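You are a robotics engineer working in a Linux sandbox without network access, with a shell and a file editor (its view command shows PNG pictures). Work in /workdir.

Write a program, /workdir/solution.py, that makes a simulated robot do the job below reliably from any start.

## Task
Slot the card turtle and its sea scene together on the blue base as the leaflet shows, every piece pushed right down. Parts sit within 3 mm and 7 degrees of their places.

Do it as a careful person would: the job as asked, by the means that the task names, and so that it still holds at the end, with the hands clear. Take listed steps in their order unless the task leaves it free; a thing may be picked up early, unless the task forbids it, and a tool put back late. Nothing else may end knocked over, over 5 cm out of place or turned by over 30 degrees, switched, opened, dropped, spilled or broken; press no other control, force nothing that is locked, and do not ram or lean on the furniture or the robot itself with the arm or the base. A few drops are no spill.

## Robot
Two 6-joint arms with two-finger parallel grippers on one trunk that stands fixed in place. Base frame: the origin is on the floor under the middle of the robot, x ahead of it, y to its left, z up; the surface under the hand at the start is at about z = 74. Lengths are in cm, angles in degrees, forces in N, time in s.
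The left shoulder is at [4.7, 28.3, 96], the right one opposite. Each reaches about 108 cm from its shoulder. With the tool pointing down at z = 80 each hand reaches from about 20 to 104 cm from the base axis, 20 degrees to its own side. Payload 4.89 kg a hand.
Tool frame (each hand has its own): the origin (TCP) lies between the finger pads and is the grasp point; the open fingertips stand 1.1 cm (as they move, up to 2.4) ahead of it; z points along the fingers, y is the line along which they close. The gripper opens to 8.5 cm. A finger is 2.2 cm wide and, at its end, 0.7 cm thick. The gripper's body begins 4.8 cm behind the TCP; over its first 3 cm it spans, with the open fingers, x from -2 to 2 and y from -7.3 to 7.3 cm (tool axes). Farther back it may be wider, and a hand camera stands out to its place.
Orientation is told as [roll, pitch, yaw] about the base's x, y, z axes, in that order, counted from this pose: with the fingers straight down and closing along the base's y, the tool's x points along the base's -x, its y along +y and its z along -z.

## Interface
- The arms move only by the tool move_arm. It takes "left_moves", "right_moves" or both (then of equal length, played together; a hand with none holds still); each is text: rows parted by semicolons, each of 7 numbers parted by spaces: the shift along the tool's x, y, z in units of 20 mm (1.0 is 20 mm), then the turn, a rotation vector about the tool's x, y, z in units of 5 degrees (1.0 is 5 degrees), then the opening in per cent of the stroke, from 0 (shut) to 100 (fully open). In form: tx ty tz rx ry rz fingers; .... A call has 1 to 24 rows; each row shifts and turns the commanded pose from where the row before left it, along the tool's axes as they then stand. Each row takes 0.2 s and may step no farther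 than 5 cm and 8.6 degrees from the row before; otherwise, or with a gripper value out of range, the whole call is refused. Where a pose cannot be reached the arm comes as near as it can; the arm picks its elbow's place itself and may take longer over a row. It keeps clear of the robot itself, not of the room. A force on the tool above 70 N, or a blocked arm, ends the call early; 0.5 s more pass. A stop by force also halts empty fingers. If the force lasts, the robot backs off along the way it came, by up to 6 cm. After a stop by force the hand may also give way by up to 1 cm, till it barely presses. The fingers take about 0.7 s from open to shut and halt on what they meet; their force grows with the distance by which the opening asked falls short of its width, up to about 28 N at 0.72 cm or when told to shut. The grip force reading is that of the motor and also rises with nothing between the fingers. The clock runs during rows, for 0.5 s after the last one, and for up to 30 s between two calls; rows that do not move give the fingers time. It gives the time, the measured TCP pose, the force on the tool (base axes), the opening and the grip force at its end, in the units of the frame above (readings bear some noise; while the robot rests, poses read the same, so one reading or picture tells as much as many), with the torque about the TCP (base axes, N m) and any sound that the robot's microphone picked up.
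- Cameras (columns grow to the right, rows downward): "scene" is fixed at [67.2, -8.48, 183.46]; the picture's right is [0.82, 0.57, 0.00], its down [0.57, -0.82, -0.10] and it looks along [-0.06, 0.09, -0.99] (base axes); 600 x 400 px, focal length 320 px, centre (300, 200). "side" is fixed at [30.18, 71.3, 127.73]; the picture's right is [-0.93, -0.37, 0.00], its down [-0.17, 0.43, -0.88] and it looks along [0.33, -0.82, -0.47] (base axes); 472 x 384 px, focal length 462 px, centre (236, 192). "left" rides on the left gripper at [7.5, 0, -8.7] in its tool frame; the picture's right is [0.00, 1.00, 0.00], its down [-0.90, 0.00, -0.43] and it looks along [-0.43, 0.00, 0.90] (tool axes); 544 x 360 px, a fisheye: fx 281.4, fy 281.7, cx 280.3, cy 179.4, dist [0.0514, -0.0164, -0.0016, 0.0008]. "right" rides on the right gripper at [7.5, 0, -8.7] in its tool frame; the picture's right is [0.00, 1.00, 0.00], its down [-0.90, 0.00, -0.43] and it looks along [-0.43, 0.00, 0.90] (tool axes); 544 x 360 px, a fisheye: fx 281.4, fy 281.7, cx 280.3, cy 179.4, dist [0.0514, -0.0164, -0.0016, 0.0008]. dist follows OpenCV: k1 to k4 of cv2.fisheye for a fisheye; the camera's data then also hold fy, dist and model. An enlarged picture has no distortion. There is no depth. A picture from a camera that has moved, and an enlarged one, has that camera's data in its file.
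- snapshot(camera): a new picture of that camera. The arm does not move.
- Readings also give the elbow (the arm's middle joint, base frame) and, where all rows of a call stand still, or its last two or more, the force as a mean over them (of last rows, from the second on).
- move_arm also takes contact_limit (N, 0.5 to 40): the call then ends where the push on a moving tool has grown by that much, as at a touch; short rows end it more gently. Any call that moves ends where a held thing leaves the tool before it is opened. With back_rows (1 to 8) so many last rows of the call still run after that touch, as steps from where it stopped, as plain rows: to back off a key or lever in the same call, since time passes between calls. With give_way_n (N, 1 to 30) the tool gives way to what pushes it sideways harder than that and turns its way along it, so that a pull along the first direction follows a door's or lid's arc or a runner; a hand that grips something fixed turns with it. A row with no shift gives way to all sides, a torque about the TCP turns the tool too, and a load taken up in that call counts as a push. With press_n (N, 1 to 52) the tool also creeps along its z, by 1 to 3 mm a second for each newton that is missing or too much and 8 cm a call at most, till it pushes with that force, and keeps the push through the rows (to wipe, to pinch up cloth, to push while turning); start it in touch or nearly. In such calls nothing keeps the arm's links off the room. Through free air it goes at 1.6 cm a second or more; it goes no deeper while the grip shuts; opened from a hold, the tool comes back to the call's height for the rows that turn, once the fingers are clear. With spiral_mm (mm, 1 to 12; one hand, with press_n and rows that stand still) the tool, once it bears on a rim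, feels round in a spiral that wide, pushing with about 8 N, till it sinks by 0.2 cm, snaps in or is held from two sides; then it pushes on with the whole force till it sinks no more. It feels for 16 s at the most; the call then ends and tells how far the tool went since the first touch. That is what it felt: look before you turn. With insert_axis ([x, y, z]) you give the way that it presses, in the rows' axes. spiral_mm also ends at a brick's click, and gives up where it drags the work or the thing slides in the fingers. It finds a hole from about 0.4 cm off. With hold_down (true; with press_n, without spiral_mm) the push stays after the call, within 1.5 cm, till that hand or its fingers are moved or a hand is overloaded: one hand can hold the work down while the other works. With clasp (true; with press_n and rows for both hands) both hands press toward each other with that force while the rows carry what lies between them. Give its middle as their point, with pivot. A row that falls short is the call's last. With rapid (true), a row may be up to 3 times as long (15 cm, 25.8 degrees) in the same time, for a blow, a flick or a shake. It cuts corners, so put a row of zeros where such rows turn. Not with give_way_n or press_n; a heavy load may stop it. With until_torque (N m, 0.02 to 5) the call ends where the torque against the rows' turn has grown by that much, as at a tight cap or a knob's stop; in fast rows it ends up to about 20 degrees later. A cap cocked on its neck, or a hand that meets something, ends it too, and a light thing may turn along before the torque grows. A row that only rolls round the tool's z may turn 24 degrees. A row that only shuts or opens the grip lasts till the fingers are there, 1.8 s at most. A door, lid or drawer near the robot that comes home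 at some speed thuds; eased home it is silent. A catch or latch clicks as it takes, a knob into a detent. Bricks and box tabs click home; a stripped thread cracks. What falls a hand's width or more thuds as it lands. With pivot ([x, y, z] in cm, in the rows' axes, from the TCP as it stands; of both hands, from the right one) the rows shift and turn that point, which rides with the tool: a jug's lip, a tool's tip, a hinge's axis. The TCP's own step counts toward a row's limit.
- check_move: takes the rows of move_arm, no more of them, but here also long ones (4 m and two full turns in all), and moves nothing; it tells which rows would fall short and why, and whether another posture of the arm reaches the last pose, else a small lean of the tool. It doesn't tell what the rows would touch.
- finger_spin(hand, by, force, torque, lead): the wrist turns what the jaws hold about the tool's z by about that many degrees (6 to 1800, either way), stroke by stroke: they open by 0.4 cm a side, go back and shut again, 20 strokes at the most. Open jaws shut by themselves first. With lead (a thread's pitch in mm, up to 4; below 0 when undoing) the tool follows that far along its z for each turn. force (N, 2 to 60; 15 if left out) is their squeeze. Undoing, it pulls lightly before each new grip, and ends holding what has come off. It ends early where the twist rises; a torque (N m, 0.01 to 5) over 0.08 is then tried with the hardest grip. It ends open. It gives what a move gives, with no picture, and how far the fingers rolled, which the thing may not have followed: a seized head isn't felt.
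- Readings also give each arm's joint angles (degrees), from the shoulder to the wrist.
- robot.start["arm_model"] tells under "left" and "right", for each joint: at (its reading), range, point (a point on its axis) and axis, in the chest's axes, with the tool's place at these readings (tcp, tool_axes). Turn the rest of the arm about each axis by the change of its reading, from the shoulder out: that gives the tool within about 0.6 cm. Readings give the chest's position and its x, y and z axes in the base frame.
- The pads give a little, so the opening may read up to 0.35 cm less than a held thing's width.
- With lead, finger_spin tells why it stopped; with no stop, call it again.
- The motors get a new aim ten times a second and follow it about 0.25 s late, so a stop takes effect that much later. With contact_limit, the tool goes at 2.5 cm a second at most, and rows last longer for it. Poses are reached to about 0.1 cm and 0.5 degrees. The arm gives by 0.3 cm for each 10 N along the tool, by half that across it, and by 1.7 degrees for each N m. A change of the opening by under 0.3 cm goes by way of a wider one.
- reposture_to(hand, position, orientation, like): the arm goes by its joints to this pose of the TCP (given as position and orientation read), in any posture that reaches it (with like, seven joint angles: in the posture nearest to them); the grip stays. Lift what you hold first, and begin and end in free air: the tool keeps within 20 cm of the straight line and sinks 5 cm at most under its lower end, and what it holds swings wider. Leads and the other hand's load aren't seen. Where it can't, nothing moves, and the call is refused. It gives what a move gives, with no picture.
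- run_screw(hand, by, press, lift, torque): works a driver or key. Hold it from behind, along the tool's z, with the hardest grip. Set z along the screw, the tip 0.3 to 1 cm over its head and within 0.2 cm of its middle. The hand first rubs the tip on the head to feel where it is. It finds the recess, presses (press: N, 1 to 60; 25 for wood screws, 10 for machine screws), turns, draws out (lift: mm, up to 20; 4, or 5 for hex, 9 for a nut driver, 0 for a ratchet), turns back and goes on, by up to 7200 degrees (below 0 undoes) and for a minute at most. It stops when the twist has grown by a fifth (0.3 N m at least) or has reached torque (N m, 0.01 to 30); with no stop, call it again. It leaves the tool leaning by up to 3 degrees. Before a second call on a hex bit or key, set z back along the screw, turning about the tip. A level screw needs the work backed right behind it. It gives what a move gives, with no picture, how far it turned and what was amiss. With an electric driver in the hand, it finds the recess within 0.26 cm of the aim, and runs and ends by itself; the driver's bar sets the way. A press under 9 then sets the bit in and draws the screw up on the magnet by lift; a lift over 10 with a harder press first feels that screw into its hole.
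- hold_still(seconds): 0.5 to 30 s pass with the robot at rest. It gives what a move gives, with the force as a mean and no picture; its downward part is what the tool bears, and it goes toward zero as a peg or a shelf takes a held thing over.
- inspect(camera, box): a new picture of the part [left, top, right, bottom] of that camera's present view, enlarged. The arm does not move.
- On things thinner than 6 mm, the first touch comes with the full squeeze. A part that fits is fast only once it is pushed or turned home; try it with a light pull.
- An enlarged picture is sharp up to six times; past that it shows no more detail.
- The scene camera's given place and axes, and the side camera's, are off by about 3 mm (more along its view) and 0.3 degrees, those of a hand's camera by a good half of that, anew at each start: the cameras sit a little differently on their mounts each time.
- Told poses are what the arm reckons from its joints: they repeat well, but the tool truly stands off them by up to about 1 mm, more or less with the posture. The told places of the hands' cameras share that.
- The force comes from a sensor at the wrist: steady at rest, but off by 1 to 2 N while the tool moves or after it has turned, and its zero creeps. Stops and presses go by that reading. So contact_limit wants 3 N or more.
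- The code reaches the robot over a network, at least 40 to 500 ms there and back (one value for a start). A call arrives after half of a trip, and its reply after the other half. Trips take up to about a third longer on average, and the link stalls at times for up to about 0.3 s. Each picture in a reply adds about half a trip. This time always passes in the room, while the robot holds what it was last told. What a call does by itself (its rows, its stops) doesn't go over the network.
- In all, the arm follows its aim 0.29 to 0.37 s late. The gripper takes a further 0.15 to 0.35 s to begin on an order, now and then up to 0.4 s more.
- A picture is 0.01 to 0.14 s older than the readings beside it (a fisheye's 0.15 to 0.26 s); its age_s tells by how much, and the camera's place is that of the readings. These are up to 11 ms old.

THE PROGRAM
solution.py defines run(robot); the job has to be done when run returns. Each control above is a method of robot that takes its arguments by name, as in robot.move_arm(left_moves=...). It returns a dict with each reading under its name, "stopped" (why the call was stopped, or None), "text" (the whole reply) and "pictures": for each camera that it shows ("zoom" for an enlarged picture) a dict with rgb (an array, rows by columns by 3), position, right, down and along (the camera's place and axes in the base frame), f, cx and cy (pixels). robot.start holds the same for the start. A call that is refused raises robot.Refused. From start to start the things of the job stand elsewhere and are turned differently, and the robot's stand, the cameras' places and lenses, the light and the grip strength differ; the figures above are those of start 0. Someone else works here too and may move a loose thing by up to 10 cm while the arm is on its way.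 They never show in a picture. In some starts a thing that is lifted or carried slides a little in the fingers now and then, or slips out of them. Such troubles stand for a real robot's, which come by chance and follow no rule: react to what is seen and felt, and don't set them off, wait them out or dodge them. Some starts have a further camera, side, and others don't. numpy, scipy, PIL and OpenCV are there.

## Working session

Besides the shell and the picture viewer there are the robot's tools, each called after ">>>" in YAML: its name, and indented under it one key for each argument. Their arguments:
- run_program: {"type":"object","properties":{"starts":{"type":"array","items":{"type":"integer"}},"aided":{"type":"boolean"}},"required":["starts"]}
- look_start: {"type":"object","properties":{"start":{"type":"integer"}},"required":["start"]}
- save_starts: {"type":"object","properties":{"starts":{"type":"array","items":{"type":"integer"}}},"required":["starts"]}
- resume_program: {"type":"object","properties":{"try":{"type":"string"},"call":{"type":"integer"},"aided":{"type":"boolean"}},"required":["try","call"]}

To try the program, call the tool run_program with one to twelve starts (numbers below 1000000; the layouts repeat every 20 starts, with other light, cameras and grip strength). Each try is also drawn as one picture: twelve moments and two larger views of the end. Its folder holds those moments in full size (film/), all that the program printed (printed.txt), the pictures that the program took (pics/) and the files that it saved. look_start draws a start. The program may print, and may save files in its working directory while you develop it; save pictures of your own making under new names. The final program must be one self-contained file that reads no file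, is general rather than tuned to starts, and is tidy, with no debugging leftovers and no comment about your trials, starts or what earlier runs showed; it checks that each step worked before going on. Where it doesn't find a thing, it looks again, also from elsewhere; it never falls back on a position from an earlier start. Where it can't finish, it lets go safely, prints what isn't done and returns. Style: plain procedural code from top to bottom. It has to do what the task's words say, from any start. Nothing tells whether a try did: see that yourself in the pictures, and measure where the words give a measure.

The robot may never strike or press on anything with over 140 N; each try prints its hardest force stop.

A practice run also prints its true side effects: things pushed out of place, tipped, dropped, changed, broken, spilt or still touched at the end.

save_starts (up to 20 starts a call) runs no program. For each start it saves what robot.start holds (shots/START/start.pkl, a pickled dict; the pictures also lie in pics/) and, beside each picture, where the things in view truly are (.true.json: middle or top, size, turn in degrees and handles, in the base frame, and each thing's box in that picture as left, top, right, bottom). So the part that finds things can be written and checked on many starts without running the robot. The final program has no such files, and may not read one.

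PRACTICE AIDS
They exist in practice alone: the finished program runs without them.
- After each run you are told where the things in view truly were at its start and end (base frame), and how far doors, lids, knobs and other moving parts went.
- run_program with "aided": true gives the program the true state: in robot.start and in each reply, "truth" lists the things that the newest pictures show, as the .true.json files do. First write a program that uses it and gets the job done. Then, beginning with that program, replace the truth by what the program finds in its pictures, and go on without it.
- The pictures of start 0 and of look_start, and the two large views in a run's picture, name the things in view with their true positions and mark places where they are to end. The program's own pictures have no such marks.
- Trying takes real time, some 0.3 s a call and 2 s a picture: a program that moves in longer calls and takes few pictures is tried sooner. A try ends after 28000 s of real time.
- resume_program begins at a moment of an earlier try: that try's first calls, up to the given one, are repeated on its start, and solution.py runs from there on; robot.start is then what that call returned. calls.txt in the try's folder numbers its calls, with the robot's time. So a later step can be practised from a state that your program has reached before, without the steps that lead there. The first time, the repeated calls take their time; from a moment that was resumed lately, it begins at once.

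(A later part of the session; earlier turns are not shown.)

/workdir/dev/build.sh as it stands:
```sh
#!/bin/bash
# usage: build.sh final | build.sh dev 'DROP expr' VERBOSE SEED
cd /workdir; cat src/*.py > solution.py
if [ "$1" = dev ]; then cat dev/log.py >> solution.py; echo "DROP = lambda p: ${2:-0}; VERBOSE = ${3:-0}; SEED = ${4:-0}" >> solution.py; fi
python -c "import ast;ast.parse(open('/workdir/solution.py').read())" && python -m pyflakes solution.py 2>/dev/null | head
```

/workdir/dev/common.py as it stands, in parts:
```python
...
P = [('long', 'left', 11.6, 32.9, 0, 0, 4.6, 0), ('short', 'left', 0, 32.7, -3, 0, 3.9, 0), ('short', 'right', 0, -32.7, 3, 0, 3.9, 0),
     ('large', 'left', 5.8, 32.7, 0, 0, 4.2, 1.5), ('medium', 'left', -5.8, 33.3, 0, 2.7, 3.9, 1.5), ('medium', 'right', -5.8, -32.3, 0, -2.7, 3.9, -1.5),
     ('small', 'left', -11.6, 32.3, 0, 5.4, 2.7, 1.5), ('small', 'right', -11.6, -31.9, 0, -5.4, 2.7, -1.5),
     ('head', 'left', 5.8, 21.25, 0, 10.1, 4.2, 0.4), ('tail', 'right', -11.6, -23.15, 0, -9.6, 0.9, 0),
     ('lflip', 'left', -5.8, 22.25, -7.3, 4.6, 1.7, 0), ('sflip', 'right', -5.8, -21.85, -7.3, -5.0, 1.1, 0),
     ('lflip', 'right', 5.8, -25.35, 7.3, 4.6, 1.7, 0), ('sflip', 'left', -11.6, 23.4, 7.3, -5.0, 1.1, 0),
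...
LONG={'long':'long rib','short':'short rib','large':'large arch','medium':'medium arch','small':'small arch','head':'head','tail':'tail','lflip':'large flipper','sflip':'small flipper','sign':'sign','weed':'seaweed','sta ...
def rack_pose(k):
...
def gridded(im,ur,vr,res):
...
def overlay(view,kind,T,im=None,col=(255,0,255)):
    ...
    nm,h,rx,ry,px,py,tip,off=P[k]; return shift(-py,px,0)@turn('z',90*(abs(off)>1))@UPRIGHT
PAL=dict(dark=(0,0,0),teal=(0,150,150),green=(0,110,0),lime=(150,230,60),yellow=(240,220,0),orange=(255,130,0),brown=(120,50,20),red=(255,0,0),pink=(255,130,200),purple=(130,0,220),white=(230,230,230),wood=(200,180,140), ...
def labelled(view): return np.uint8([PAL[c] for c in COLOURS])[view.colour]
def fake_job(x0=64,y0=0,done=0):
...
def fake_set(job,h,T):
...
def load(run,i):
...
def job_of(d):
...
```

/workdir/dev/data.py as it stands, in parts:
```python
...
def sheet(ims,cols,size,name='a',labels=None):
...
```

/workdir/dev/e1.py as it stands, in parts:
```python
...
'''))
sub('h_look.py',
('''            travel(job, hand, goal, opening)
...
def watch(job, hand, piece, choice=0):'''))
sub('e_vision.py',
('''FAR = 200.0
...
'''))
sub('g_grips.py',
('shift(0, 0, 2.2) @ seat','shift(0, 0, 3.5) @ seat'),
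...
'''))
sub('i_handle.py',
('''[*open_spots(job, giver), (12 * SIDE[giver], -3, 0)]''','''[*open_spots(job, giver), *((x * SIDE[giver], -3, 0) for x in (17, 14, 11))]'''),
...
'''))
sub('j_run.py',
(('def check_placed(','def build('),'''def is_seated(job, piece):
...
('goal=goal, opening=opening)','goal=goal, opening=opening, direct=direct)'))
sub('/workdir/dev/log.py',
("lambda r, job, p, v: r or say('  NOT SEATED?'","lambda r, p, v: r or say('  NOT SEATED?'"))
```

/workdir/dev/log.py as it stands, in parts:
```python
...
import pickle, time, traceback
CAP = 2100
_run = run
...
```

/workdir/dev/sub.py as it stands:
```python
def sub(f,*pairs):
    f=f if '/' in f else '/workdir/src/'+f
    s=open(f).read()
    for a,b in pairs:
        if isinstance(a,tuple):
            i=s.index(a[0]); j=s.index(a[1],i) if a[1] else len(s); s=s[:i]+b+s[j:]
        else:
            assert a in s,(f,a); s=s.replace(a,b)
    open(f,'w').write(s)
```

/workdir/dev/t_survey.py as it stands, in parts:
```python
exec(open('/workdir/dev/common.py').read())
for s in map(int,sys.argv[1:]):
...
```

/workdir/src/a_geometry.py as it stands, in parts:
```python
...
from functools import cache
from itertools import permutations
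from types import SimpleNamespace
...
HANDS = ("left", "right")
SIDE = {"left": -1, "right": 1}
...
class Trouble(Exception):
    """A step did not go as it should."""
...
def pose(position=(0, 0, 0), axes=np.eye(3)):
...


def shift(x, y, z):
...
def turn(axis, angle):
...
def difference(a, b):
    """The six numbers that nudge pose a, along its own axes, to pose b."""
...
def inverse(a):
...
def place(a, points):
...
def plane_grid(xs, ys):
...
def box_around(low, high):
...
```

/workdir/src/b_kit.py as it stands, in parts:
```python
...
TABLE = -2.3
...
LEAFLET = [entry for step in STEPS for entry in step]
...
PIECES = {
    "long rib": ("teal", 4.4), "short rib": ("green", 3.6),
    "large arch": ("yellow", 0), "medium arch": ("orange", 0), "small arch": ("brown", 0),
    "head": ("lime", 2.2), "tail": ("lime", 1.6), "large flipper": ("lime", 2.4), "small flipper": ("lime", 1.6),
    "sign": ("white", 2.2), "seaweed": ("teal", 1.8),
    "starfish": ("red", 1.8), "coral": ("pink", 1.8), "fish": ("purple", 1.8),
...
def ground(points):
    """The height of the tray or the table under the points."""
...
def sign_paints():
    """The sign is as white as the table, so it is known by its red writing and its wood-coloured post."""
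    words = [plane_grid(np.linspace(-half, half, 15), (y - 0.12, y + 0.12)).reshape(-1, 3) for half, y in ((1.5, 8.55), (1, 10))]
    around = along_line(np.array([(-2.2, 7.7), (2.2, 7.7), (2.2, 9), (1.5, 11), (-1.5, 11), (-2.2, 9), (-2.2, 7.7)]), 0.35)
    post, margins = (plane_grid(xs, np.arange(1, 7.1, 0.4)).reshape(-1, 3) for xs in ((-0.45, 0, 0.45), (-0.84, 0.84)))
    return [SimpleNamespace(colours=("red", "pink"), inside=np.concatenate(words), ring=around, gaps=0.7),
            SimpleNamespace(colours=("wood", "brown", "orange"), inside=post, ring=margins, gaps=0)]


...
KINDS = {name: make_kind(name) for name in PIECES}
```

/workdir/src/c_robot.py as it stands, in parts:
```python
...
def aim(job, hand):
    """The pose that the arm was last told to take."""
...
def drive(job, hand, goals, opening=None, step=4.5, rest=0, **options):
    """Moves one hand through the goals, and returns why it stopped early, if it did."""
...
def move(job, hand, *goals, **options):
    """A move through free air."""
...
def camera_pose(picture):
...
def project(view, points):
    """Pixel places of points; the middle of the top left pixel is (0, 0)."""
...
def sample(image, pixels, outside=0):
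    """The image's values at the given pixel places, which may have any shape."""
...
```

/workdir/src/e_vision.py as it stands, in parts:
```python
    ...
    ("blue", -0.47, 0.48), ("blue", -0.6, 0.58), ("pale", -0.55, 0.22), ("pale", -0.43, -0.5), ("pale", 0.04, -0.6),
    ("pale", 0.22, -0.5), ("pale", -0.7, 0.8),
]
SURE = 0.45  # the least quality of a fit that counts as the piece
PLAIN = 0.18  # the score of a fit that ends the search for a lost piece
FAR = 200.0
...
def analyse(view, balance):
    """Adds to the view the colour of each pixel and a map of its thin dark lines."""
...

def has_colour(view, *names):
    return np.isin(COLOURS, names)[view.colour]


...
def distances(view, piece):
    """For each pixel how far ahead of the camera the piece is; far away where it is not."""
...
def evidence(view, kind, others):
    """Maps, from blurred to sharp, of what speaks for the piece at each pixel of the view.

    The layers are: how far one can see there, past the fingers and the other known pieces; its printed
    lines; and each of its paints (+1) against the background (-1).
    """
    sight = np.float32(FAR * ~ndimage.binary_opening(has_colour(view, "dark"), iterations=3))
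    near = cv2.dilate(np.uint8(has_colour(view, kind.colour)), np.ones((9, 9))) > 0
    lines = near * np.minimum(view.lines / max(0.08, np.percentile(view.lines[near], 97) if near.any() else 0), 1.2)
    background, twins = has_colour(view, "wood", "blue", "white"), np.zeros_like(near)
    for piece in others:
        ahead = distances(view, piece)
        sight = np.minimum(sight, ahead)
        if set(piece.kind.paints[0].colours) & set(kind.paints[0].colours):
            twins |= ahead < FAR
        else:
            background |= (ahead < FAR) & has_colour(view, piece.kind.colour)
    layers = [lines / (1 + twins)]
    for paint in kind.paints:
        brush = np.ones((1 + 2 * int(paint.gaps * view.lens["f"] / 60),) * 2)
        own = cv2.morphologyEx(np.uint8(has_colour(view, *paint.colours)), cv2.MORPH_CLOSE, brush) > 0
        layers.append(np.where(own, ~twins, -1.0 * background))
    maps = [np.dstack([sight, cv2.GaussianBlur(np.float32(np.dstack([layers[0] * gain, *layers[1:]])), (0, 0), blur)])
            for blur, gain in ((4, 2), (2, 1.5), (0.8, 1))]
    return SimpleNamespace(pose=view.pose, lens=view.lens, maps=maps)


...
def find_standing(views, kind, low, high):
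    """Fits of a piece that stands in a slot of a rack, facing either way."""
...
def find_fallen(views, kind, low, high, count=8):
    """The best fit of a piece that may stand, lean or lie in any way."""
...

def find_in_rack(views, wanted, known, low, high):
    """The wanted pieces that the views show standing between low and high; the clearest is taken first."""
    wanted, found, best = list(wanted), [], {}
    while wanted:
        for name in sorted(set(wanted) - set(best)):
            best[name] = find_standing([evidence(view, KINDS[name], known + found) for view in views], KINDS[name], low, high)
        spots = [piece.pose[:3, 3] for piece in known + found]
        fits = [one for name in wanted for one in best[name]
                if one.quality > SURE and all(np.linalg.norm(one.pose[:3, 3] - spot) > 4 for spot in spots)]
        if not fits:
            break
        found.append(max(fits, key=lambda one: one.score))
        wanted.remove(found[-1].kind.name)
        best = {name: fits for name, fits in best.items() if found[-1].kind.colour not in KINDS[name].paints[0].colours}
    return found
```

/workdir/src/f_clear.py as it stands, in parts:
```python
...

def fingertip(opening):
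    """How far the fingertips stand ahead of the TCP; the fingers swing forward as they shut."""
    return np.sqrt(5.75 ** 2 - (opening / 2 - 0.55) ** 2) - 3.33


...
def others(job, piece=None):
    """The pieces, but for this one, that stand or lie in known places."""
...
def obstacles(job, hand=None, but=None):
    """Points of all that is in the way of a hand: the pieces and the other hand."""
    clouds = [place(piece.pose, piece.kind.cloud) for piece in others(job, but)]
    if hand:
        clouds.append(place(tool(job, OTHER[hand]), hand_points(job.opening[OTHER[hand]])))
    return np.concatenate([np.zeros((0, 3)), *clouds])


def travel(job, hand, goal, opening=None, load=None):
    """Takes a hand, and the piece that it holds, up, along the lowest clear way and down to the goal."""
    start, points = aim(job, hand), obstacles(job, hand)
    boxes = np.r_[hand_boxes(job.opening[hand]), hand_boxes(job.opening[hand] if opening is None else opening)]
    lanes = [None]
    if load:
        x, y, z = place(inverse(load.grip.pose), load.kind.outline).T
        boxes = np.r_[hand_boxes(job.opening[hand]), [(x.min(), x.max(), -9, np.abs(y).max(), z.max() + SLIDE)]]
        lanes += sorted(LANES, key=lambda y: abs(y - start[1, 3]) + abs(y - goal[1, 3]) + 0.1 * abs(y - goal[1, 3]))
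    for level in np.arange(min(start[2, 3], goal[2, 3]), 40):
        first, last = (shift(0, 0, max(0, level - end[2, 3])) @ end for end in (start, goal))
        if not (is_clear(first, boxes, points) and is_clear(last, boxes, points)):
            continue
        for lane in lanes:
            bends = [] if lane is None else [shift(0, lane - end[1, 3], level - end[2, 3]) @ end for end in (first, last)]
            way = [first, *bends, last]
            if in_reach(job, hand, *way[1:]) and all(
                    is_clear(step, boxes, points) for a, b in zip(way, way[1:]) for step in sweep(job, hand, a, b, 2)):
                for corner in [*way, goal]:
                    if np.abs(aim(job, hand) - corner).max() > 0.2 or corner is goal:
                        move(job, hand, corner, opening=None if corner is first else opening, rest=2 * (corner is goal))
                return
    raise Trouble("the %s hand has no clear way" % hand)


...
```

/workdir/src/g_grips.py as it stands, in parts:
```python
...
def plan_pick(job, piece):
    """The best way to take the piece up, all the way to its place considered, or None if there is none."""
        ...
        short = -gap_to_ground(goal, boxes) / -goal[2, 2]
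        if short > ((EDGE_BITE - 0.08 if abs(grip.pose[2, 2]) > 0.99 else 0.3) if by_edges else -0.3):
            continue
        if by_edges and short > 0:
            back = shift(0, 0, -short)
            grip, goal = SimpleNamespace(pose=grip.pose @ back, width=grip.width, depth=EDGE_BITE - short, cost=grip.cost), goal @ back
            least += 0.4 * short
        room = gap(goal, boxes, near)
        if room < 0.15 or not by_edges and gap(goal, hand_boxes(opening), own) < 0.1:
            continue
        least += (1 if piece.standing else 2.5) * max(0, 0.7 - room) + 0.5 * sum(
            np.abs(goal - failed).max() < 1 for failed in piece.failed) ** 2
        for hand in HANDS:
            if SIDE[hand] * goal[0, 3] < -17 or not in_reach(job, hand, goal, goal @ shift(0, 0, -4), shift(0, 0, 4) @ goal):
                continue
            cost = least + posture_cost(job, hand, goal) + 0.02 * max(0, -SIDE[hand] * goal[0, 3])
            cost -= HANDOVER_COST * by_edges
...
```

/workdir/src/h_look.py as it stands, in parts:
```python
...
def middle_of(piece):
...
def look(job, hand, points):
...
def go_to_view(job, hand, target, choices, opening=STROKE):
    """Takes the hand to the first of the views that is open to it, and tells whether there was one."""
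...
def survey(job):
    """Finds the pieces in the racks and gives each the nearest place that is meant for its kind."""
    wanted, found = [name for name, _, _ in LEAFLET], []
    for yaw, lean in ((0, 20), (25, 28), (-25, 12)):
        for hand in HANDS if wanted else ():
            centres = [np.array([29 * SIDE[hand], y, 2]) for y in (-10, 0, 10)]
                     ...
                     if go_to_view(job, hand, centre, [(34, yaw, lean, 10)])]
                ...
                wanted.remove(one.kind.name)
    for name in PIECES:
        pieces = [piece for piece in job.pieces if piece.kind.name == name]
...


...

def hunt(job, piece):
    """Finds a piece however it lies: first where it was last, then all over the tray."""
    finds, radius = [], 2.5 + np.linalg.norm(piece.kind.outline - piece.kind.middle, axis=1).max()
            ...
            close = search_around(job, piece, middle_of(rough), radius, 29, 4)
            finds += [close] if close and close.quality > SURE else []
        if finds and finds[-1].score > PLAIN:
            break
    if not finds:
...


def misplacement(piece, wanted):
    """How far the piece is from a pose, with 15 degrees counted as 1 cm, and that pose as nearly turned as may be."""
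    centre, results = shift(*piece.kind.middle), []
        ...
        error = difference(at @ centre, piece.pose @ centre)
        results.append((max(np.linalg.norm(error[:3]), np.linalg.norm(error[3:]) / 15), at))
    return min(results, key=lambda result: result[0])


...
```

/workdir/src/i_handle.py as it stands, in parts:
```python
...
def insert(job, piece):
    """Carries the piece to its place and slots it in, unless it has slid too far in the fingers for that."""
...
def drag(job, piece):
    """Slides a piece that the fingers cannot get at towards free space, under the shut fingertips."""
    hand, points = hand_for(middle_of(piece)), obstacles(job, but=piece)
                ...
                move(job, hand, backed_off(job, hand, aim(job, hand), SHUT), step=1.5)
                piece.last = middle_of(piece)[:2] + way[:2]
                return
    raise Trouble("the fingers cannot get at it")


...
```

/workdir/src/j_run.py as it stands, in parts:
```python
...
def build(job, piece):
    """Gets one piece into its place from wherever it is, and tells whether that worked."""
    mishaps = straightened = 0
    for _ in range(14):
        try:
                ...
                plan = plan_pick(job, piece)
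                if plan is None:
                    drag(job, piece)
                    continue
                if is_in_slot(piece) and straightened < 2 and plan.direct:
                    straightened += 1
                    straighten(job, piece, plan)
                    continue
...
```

```bash
cd /workdir && cat > dev/e2.py <<'EOF'
import sys; sys.path.insert(0,'/workdir/dev')
from sub import sub
sub('e_vision.py',
('''    ("pale", 0.22, -0.5), ("pale", -0.7, 0.8),
]
''','''    ("pale", -0.7, 0.8), ("tan", 0.22, -0.5),
]
ALIKE = [{"green", "lime"}, {"yellow", "orange", "brown"}, {"red", "pink"}]  # the light between the pieces may mix these up
'''),
('''def has_colour(view, *names):''','''def likeness(kind, other):
    """How far the other kind's paint may pass for this kind's, from 0 to 1."""
    colours, others_colours = set(kind.paints[0].colours), set(other.paints[0].colours)
    return 1.0 if colours & others_colours else 0.65 * any(group & colours and group & others_colours for group in ALIKE)


def has_colour(view, *names):'''),
(('''    background, twins = has_colour''','''    maps = [np.dstack'''),
'''    background, doubt = has_colour(view, "wood", "blue", "white"), np.zeros_like(sight)
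    for piece in others:
        ahead, alike = distances(view, piece), likeness(kind, piece.kind)
        sight, doubt = np.minimum(sight, ahead), np.maximum(doubt, alike * (ahead < FAR))
        if alike < 1:
            background |= (ahead < FAR) & has_colour(view, piece.kind.colour)
    layers = [lines / (1 + doubt)]
    for paint in kind.paints:
        brush = np.ones((1 + 2 * int(paint.gaps * view.lens["f"] / 60),) * 2)
        own = cv2.morphologyEx(np.uint8(has_colour(view, *paint.colours)), cv2.MORPH_CLOSE, brush) > 0
        layers.append(np.where(own, 1 - doubt, -1.0 * background))
'''),
(('def find_in_rack(',None),'''def find_in_racks(racks, wanted, known):
    """The wanted pieces that stand in the racks, each given by its views and corners; the clearest is taken first."""
    wanted, found, best = list(wanted), [], {}
    while wanted:
        for name, side in sorted(set(product(wanted, racks)) - set(best)):
            views, low, high = racks[side]
            best[name, side] = find_standing([evidence(view, KINDS[name], known + found) for view in views], KINDS[name], low, high)
        spots = [piece.pose[:3, 3] for piece in known + found]
        fits = [(one, side) for name, side in product(wanted, racks) for one in best[name, side]
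                if one.quality > SURE and all(np.linalg.norm(one.pose[:3, 3] - spot) > 4 for spot in spots)]
        if not fits:
            break
        clearest, its_side = max(fits, key=lambda entry: entry[0].score)
        found.append(clearest)
        wanted.remove(clearest.kind.name)
        best = {(name, side): fits for (name, side), fits in best.items() if side != its_side or not likeness(KINDS[name], clearest.kind)}
    return found
'''))
sub('a_geometry.py',('import permutations','import permutations, product'))
sub('b_kit.py',('colours=("wood", "brown", "orange")','colours=("wood", "tan", "brown", "orange")'))
sub('h_look.py',
(('''        for hand in HANDS if wanted else ():''','''    for name in PIECES:'''),'''        racks = {}
        for hand in HANDS if wanted else ():
            centres = [np.array([29 * SIDE[hand], y, 2]) for y in (-10, 0, 10)]
            views = [look(job, hand, box_around(centre - (13, 3, 2), centre + (13, 3, 2))) for centre in centres
                     if go_to_view(job, hand, centre, [(34, yaw, lean, 10)])]
            if views:
                racks[hand] = (views, centres[0] - (12, 4, 2), centres[-1] + (12, 4, 10))
        for one in find_in_racks(racks, wanted, found):
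            found.append(one)
            wanted.remove(one.kind.name)
'''),
('with 15 degrees counted as 1 cm','with 22 degrees counted as 1 cm'),('np.linalg.norm(error[3:]) / 15','np.linalg.norm(error[3:]) / 22'),
('''def hunt(job, piece):
    """Finds a piece however it lies: first where it was last, then all over the tray."""''','''def hunt(job, piece, everywhere):
    """Finds a piece however it lies: first where it was last, then, unless it is plain there, all over the tray."""'''),
('''        if finds and finds[-1].score > PLAIN:''','''        if finds and finds[-1].score > PLAIN and not everywhere:'''))
sub('g_grips.py',('if room < 0.15 or not by_edges','if room < (0 if piece.standing else 0.15) or not by_edges'))
sub('f_clear.py',
('''                for corner in [*way, goal]:
                    if np.abs(aim(job, hand) - corner).max() > 0.2 or corner is goal:
                        move(job, hand, corner, opening=None if corner is first else opening, rest=2 * (corner is goal))
                return
''','''                for corner in way:
                    if np.abs(aim(job, hand) - corner).max() > 0.2:
                        move(job, hand, corner, opening=None if corner is first else opening)
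                if load:
                    # It may hang lower than it was taken, so it comes down by feel.
                    if drive(job, hand, [goal], step=0.5, rest=2, contact_limit=5):
                        drive(job, hand, [shift(0, 0, 1) @ aim(job, hand)], rest=2)
                else:
                    move(job, hand, goal, opening=opening, rest=2)
                return
'''))
sub('j_run.py',
('''    mishaps = straightened = 0
''','''    mishaps = straightened = stuck = 0
'''),
('''                    hunt(job, piece)
''','''                    hunt(job, piece, everywhere=stuck == 1)
'''),
('''                if plan is None:
                    drag(job, piece)
                    continue
''','''                if plan is None:
                    stuck += not drag(job, piece)
                    if stuck > 2:
                        return False
                    continue
'''))
sub('i_handle.py',
('''under the shut fingertips."""''','''and tells whether there was a way."""'''),
('''                piece.last = middle_of(piece)[:2] + way[:2]
                return
    raise Trouble("the fingers cannot get at it")
''','''                piece.last = middle_of(piece)[:2] + way[:2]
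                return True
    return False
'''))
EOF
python dev/e2.py && cat dev/t_survey.py; sed -n '/^def drag/,/^def back_off/p' src/i_handle.py | head -5
```

```text
exec(open('/workdir/dev/common.py').read())
for s in map(int,sys.argv[1:]):
  A=balanced(f'011_start{s}'); wanted=[n for n,_,_ in LEAFLET]; known=[]
  for h in HANDS:
    t0=time.time(); V=[]
    for d in A:
        if d['tag']=='survey' and d['hand']==h: analyse(d['view'],d['balance']); V.append(d['view'])
    x=sorted([17*SIDE[h],41*SIDE[h]]); F=find_in_rack(V,wanted,known,(x[0],-14,0),(x[1],14,12)); out=[]; known+=F
    for f in F:
        wanted.remove(f.kind.name)
        k=min(range(20),key=lambda k:np.linalg.norm(rack_pose(k)[:2,3]-f.pose[:2,3])); e=difference(rack_pose(k),f.pose)
        good=LONG[P[k][0]]==f.kind.name and np.abs(e[:3]).max()<0.4 and np.abs(e[3:]).max()<5
        out.append('%s %.2f/%.2f'%(P[k][0] if good else 'BAD '+f.kind.name+'@'+P[k][0]+str(e),f.score,f.quality))
    print(s,h,'%.0fs'%(time.time()-t0),', '.join(out))
  print('missing',wanted)
def drag(job, piece):
    """Slides a piece that the fingers cannot get at towards free space, and tells whether there was a way."""
    hand, points = hand_for(middle_of(piece)), obstacles(job, but=piece)
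    own, boxes, tree = place(piece.pose, piece.kind.cloud), hand_boxes(SHUT), cKDTree(obstacles(job, but=piece))
    spots = sorted(place(piece.pose, piece.kind.area[::7]), key=lambda spot: np.linalg.norm(spot - own.mean(0)))
```

```bash
cd /workdir && cat > dev/t_survey.py <<'EOF'
exec(open('/workdir/dev/common.py').read())
for run in sys.argv[1:]:
    racks={}; t0=time.time()
    for h in HANDS:
        V=[]
        for i in range(12,18):
            d=load(run,i)
            if d['hand']==h: analyse(d['view'],d['balance']); V.append(d['view'])
        x=sorted([17*SIDE[h],41*SIDE[h]]); racks[h]=(V,(x[0],-14,0),(x[1],14,12))
    F=find_in_racks(racks,[n for n,_,_ in LEAFLET],[]); out=[]
    for f in F:
        k=min(range(20),key=lambda k:np.linalg.norm(rack_pose(k)[:2,3]-f.pose[:2,3])); e=difference(rack_pose(k),f.pose)
        good=LONG[P[k][0]]==f.kind.name and np.abs(e[:3]).max()<0.4 and np.abs(e[3:]).max()<5
        out.append('%s %.2f'%(P[k][0] if good else 'BAD '+f.kind.name+'@'+P[k][0]+str(e),f.score))
    print(run,len(F),'%.0fs'%(time.time()-t0),', '.join(out),flush=True)
EOF
cat > dev/t_hunt.py <<'EOF'
exec(open('/workdir/dev/common.py').read())
# usage: run first last cx cy radius [kind]
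run,a,b=sys.argv[1],int(sys.argv[2]),int(sys.argv[3]); c=np.array(list(map(float,sys.argv[4:6]))); rad=float(sys.argv[6])
D=[load(run,i) for i in range(a,b+1)]; job,p=job_of(D[-1])
for d in D: analyse(d['view'],d['balance'])
V=[evidence(d['view'],p.kind,others(job,p)) for d in D]
f=find_fallen(V,p.kind,np.r_[c-rad,TABLE],np.r_[c+rad,11]); print(p.kind.name,'q %.2f s %.2f'%(f.quality,f.score),middle_of(f),f.pose[:3,0],f.pose[:3,2])
sheet([x for d in D for x in (overlay(d['view'],p.kind,f.pose),labelled(d['view']))],4,400,'b')
EOF
(python dev/t_survey.py 015_start18 015_start11 015_start14 015_start15 > /tmp/s1.txt &); python dev/t_survey.py 015_start17 015_start19 015_start10 015_start6; sleep 5; cat /tmp/s1.txt; python dev/t_hunt.py 015_start18 52 54 0 0 16; python dev/t_hunt.py 015_start18 55 58 1.3 -3 5; python dev/t_hunt.py 015_start18 132 135 1.3 -3 5
```

```text
015_start17 20 51s sign 1.19, lflip 1.18, head 1.00, fish 0.97, weed 0.93, star 0.78, weed 0.77, coral 0.72, sflip 0.65, large 0.63, lflip 0.62, short 0.61, tail 0.53, long 0.52, short 0.48, sflip 0.45, medium 0.44, medium 0.37, small 0.23, small 0.21
015_start19 20 51s sign 1.18, lflip 1.13, head 1.09, fish 0.92, weed 0.85, star 0.83, weed 0.81, large 0.69, coral 0.68, sflip 0.64, lflip 0.64, long 0.58, tail 0.54, sflip 0.48, short 0.45, medium 0.42, medium 0.38, short 0.34, small 0.25, small 0.24
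015_start10 20 49s lflip 1.13, head 1.12, sign 1.09, fish 0.97, weed 0.92, weed 0.89, star 0.85, long 0.72, large 0.71, lflip 0.67, coral 0.65, short 0.63, sflip 0.61, short 0.54, tail 0.51, sflip 0.48, medium 0.42, medium 0.41, small 0.24, small 0.23
015_start6 20 50s lflip 1.18, head 1.14, sign 1.11, fish 0.98, star 0.87, weed 0.85, weed 0.85, large 0.72, coral 0.70, lflip 0.67, sflip 0.65, long 0.64, short 0.59, tail 0.53, short 0.52, sflip 0.50, medium 0.43, medium 0.41, small 0.25, small 0.24
015_start18 20 48s lflip 1.08, head 1.00, fish 0.95, weed 0.84, weed 0.84, sign 0.83, star 0.77, large 0.66, lflip 0.65, coral 0.59, sflip 0.58, long 0.56, tail 0.49, sflip 0.48, short 0.47, short 0.40, medium 0.39, medium 0.36, small 0.23, small 0.22
015_start11 20 52s lflip 1.12, sign 1.01, fish 0.96, head 0.95, weed 0.87, weed 0.77, star 0.76, coral 0.66, large 0.64, sflip 0.62, lflip 0.61, long 0.52, short 0.51, tail 0.51, short 0.46, sflip 0.45, medium 0.40, medium 0.36, small 0.23, small 0.22
015_start14 20 49s lflip 1.13, head 1.02, sign 1.01, fish 0.92, weed 0.90, weed 0.86, star 0.81, large 0.66, long 0.65, lflip 0.64, sflip 0.62, coral 0.62, short 0.54, tail 0.50, sflip 0.46, short 0.43, medium 0.38, medium 0.37, small 0.24, small 0.24
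015_start15 20 48s lflip 1.12, sign 1.06, head 0.98, fish 0.98, weed 0.89, star 0.83, weed 0.83, large 0.67, coral 0.66, lflip 0.62, sflip 0.62, long 0.61, tail 0.52, short 0.52, short 0.52, sflip 0.47, medium 0.41, medium 0.39, small 0.24, small 0.23
tail q 0.78 s 0.12 [-0.69 17.67  7.25] [ 1.   -0.08 -0.04] [0.09 0.86 0.51]
tail q 0.39 s 0.08 [ 1.22 -3.04  2.77] [-0.99 -0.01  0.14] [-0.03  0.99 -0.15]
tail q 0.44 s 0.08 [ 1.52 -2.99  2.68] [0.99 0.11 0.08] [ 0.09 -0.97  0.23]Traceback (most recent call last):
  File "/workdir/dev/t_hunt.py", line 8, in <module>
    sheet([x for d in D for x in (overlay(d['view'],p.kind,f.pose),labelled(d['view']))],4,400,'b')
                                                                   ~~~~~~~~^^^^^^^^^^^
  File "<string>", line 37, in labelled
KeyError: 'tan'
Traceback (most recent call last):
  File "/workdir/dev/t_hunt.py", line 8, in <module>
    sheet([x for d in D for x in (overlay(d['view'],p.kind,f.pose),labelled(d['view']))],4,400,'b')
                                                                   ~~~~~~~~^^^^^^^^^^^
  File "<string>", line 37, in labelled
KeyError: 'tan'
Traceback (most recent call last):
  File "/workdir/dev/t_hunt.py", line 8, in <module>
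    sheet([x for d in D for x in (overlay(d['view'],p.kind,f.pose),labelled(d['view']))],4,400,'b')
                                                                   ~~~~~~~~^^^^^^^^^^^
  File "<string>", line 37, in labelled
KeyError: 'tan'
```

```bash
cd /workdir && sed -i 's/pale=(128,128,128)/pale=(128,128,128),tan=(170,130,90)/' dev/common.py && cat > dev/v5.py <<'EOF'
exec(open('/workdir/dev/common.py').read())
ims=[]
for r in ('015_start19','015_start10','015_start14','015_start6','015_start18','015_start11'):
    d=load(r,2); d2=None
    st=d['state']
    import json
    fs=sorted(glob.glob(f'runs/{r}/pics/*scene.png')); f=fs[min(1,len(fs)-1)]
    fs=[f for f in fs]; rgb=np.array(Image.open(f).convert('RGB')); js=json.load(open(f[:-4]+'.json'))
    B=load(r,13)['state']['base']['right']; v=SimpleNamespace(pose=inverse(B)@camera_pose(js),lens=js)
    g=plane_grid(np.arange(-30,30,0.1),np.arange(45,5,-0.1))+(0,0,TABLE); im=sample(rgb,project(v,g))
    ims.append(gridded(im,(-30,30),(5,45),0.1)); 
    for y in range(10,45,5): cv2.putText(ims[-1],str(y),(2,int((45-y)*10)+4),0,0.4,(255,0,0),1)
    print(f,v.pose[:3,3])
sheet(ims,3,520)
EOF
python dev/v5.py; ls runs/015_start19/pics | head -8; ls shots/0 shots/0/pics 2>/dev/null | head -20
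```

```text
runs/015_start19/pics/003_scene.png [  4.91 -38.03 137.45]
runs/015_start10/pics/003_scene.png [  6.91 -20.26 106.49]
runs/015_start14/pics/003_scene.png [  5.8  -23.18 105.67]
runs/015_start6/pics/003_scene.png [ 17.6   23.51 100.82]
runs/015_start18/pics/003_scene.png [-19.31 -19.7  104.61]
runs/015_start11/pics/003_scene.png [-21.98 -21.65 103.25]
000_left.json
000_left.png
000_right.json
000_right.png
000_scene.json
000_scene.png
000_side.json
000_side.png
shots/0:
pics
start.pkl

shots/0/pics:
000_left.json
000_left.png
000_left.true.json
000_right.json
000_right.png
000_right.true.json
000_scene.json
000_scene.png
000_scene.true.json
000_side.json
000_side.png
000_side.true.json
```

View /workdir/pics/a.png

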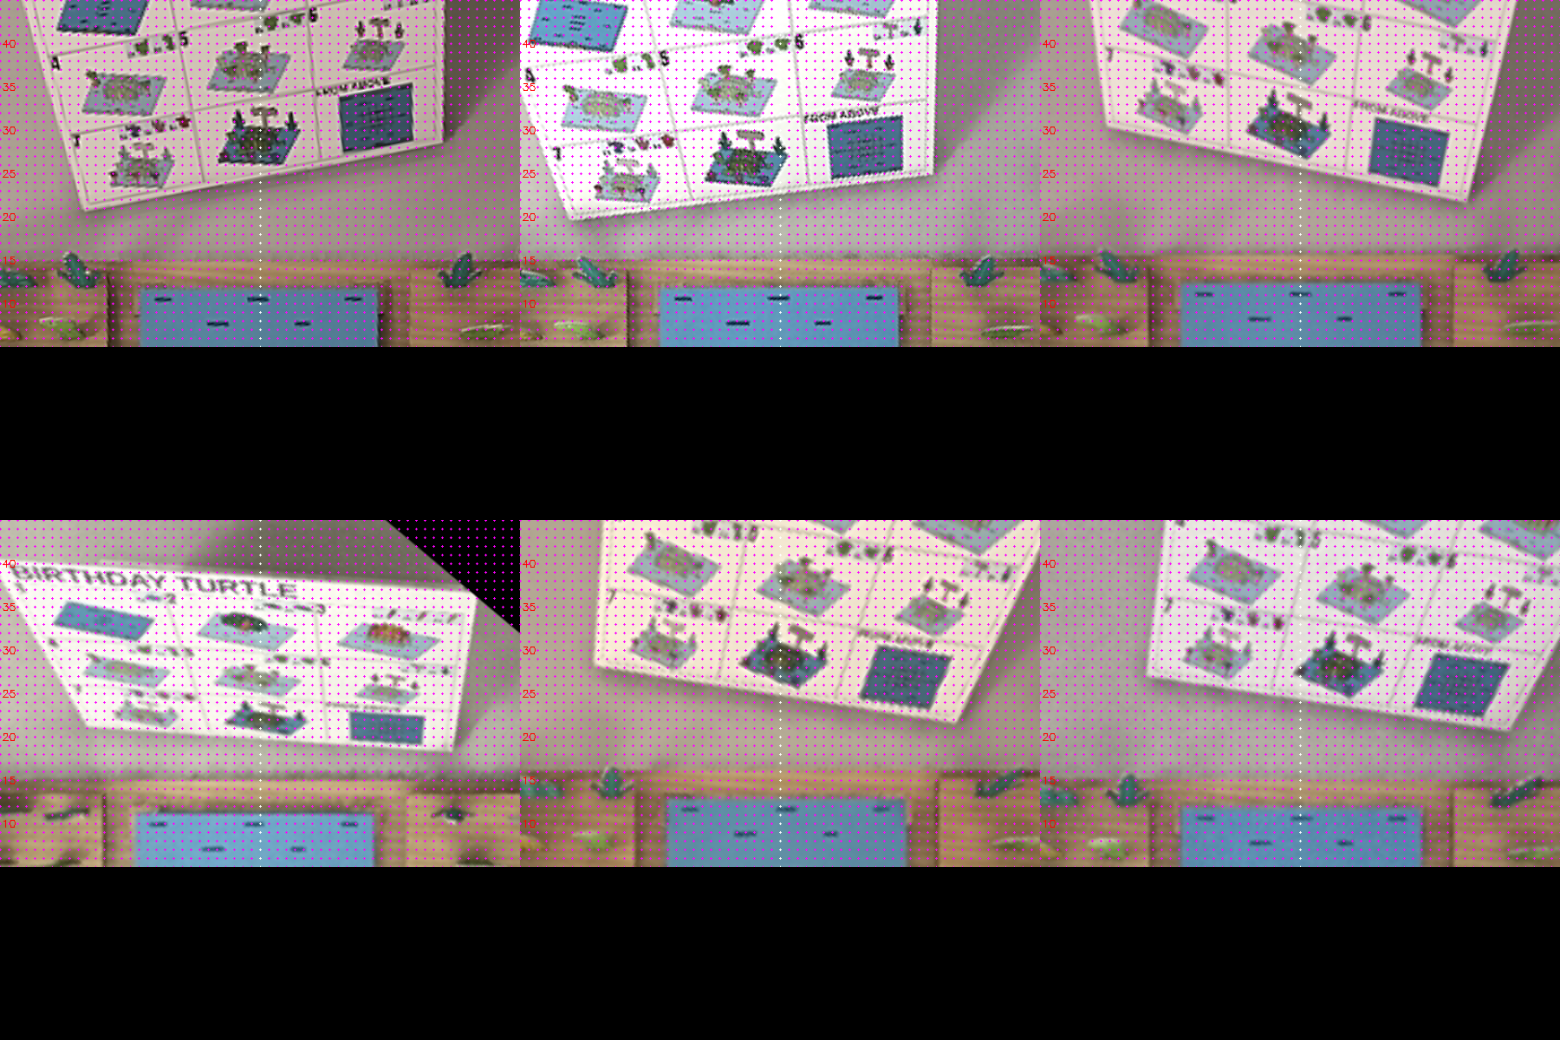

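View /workdir/start0/pics/000_side.png

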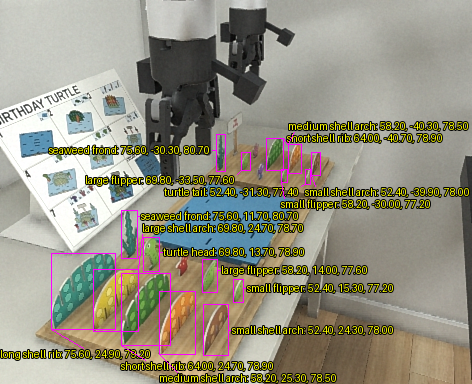

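```bash
cd /workdir && cat > dev/e3.py <<'EOF'
import sys; sys.path.insert(0,'/workdir/dev')
from sub import sub
sub('f_clear.py',
('''

def fingertip(opening):''','''# The leaflet leans back on its stand behind the tray.
LEAFLET_STAND = place(shift(0, 21, TABLE) @ turn("x", 58), plane_grid(np.arange(-24, 25, 2), np.arange(0, 31, 2))).reshape(-1, 3)


def fingertip(opening):'''),
('''the pieces and the other hand."""''','''the leaflet, the pieces and the other hand."""'''),
('np.concatenate([np.zeros((0, 3)), *clouds])','np.concatenate([LEAFLET_STAND, *clouds])'))
sub('h_look.py',
('''def hunt(job, piece, everywhere):''','''def is_supported(job, piece, at):
    """Whether the piece could rest at that pose."""
    points = place(at, piece.kind.cloud)
    return np.minimum(points[:, 2] - ground(points), cKDTree(obstacles(job, but=piece)).query(points)[0]).min() < 0.9


def hunt(job, piece, everywhere):'''),
('''close and close.quality > SURE else''','''close and close.quality > SURE and is_supported(job, piece, close.pose) else'''))
sub('/workdir/dev/log.py',('CAP = 2100','CAP = 4500'))
EOF
python dev/e3.py && dev/build.sh dev 0.17 0 1 && python - <<'EOF'
exec(open('/workdir/dev/common.py').read())
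# the plain job, planned offline
def move(job,hand,*g,**k): fake_set(job,hand,g[-1])
def drive(job,hand,g,**k):
    if g: fake_set(job,hand,g[-1])
for n in range(20):
    job=fake_job(69,0,done=n); p=job.pieces[n]; t=time.time(); r=plan_pick(job,p)
    print(p.kind.name,r.hand,r.direct,'%.2f'%r.cost,place(r.grip.pose,(0,0,2.3)),r.grip.pose[:3,2],'%.1fs'%(time.time()-t))
EOF
```

```text
short rib right True 0.09 [ 0.    2.71 -0.  ] [ 0. -1. -0.] 0.1s
long rib left True 0.12 [-0.5   3.51 -0.  ] [ 0. -1. -0.] 0.1s
short rib left True 0.18 [ 0.5   3.21 -0.  ] [ 0. -1. -0.] 1.3s
large arch left True 0.52 [-1.5   4.01 -0.  ] [ 0. -1. -0.] 0.4s
medium arch left True 0.50 [-1.5   3.61 -0.  ] [ 0. -1. -0.] 0.3s
medium arch right True 0.50 [-1.5   3.61 -0.  ] [ 0. -1. -0.] 0.3s
small arch left True 0.75 [ 1.5   3.11 -0.  ] [ 0. -1. -0.] 1.4s
small arch right True 0.77 [ 1.5   3.11 -0.  ] [ 0. -1. -0.] 1.4s
head left True 0.47 [-0.5   4.21 -0.  ] [ 0. -1. -0.] 0.1s
tail right True 0.65 [ 0.    1.01 -0.  ] [ 0. -1. -0.] 0.8s
large flipper right True 1.03 [ 0.    1.11 -0.  ] [ 0. -1. -0.] 0.4s
small flipper right True 0.61 [ 0.5   0.81 -0.  ] [ 0. -1. -0.] 0.0s
large flipper left True 0.32 [-0.5   0.61 -0.  ] [ 0. -1. -0.] 0.3s
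small flipper left True 0.61 [ 0.5   0.81 -0.  ] [ 0. -1. -0.] 0.0s
sign right True 0.09 [ 0.    7.91 -0.  ] [ 0. -1. -0.] 0.1s
seaweed left True 0.38 [ 0.    6.11 -0.  ] [ 0. -1. -0.] 0.1s
seaweed right True 0.38 [ 0.    6.11 -0.  ] [ 0. -1. -0.] 0.0s
coral right True 0.33 [ 0.5   0.71 -0.  ] [ 0. -1. -0.] 0.0s
starfish left True 0.22 [ 0.    0.71 -0.  ] [ 0. -1. -0.] 0.0s
fish right True 0.24 [ 0.5   0.81 -0.  ] [ 0. -1. -0.] 0.0s
```

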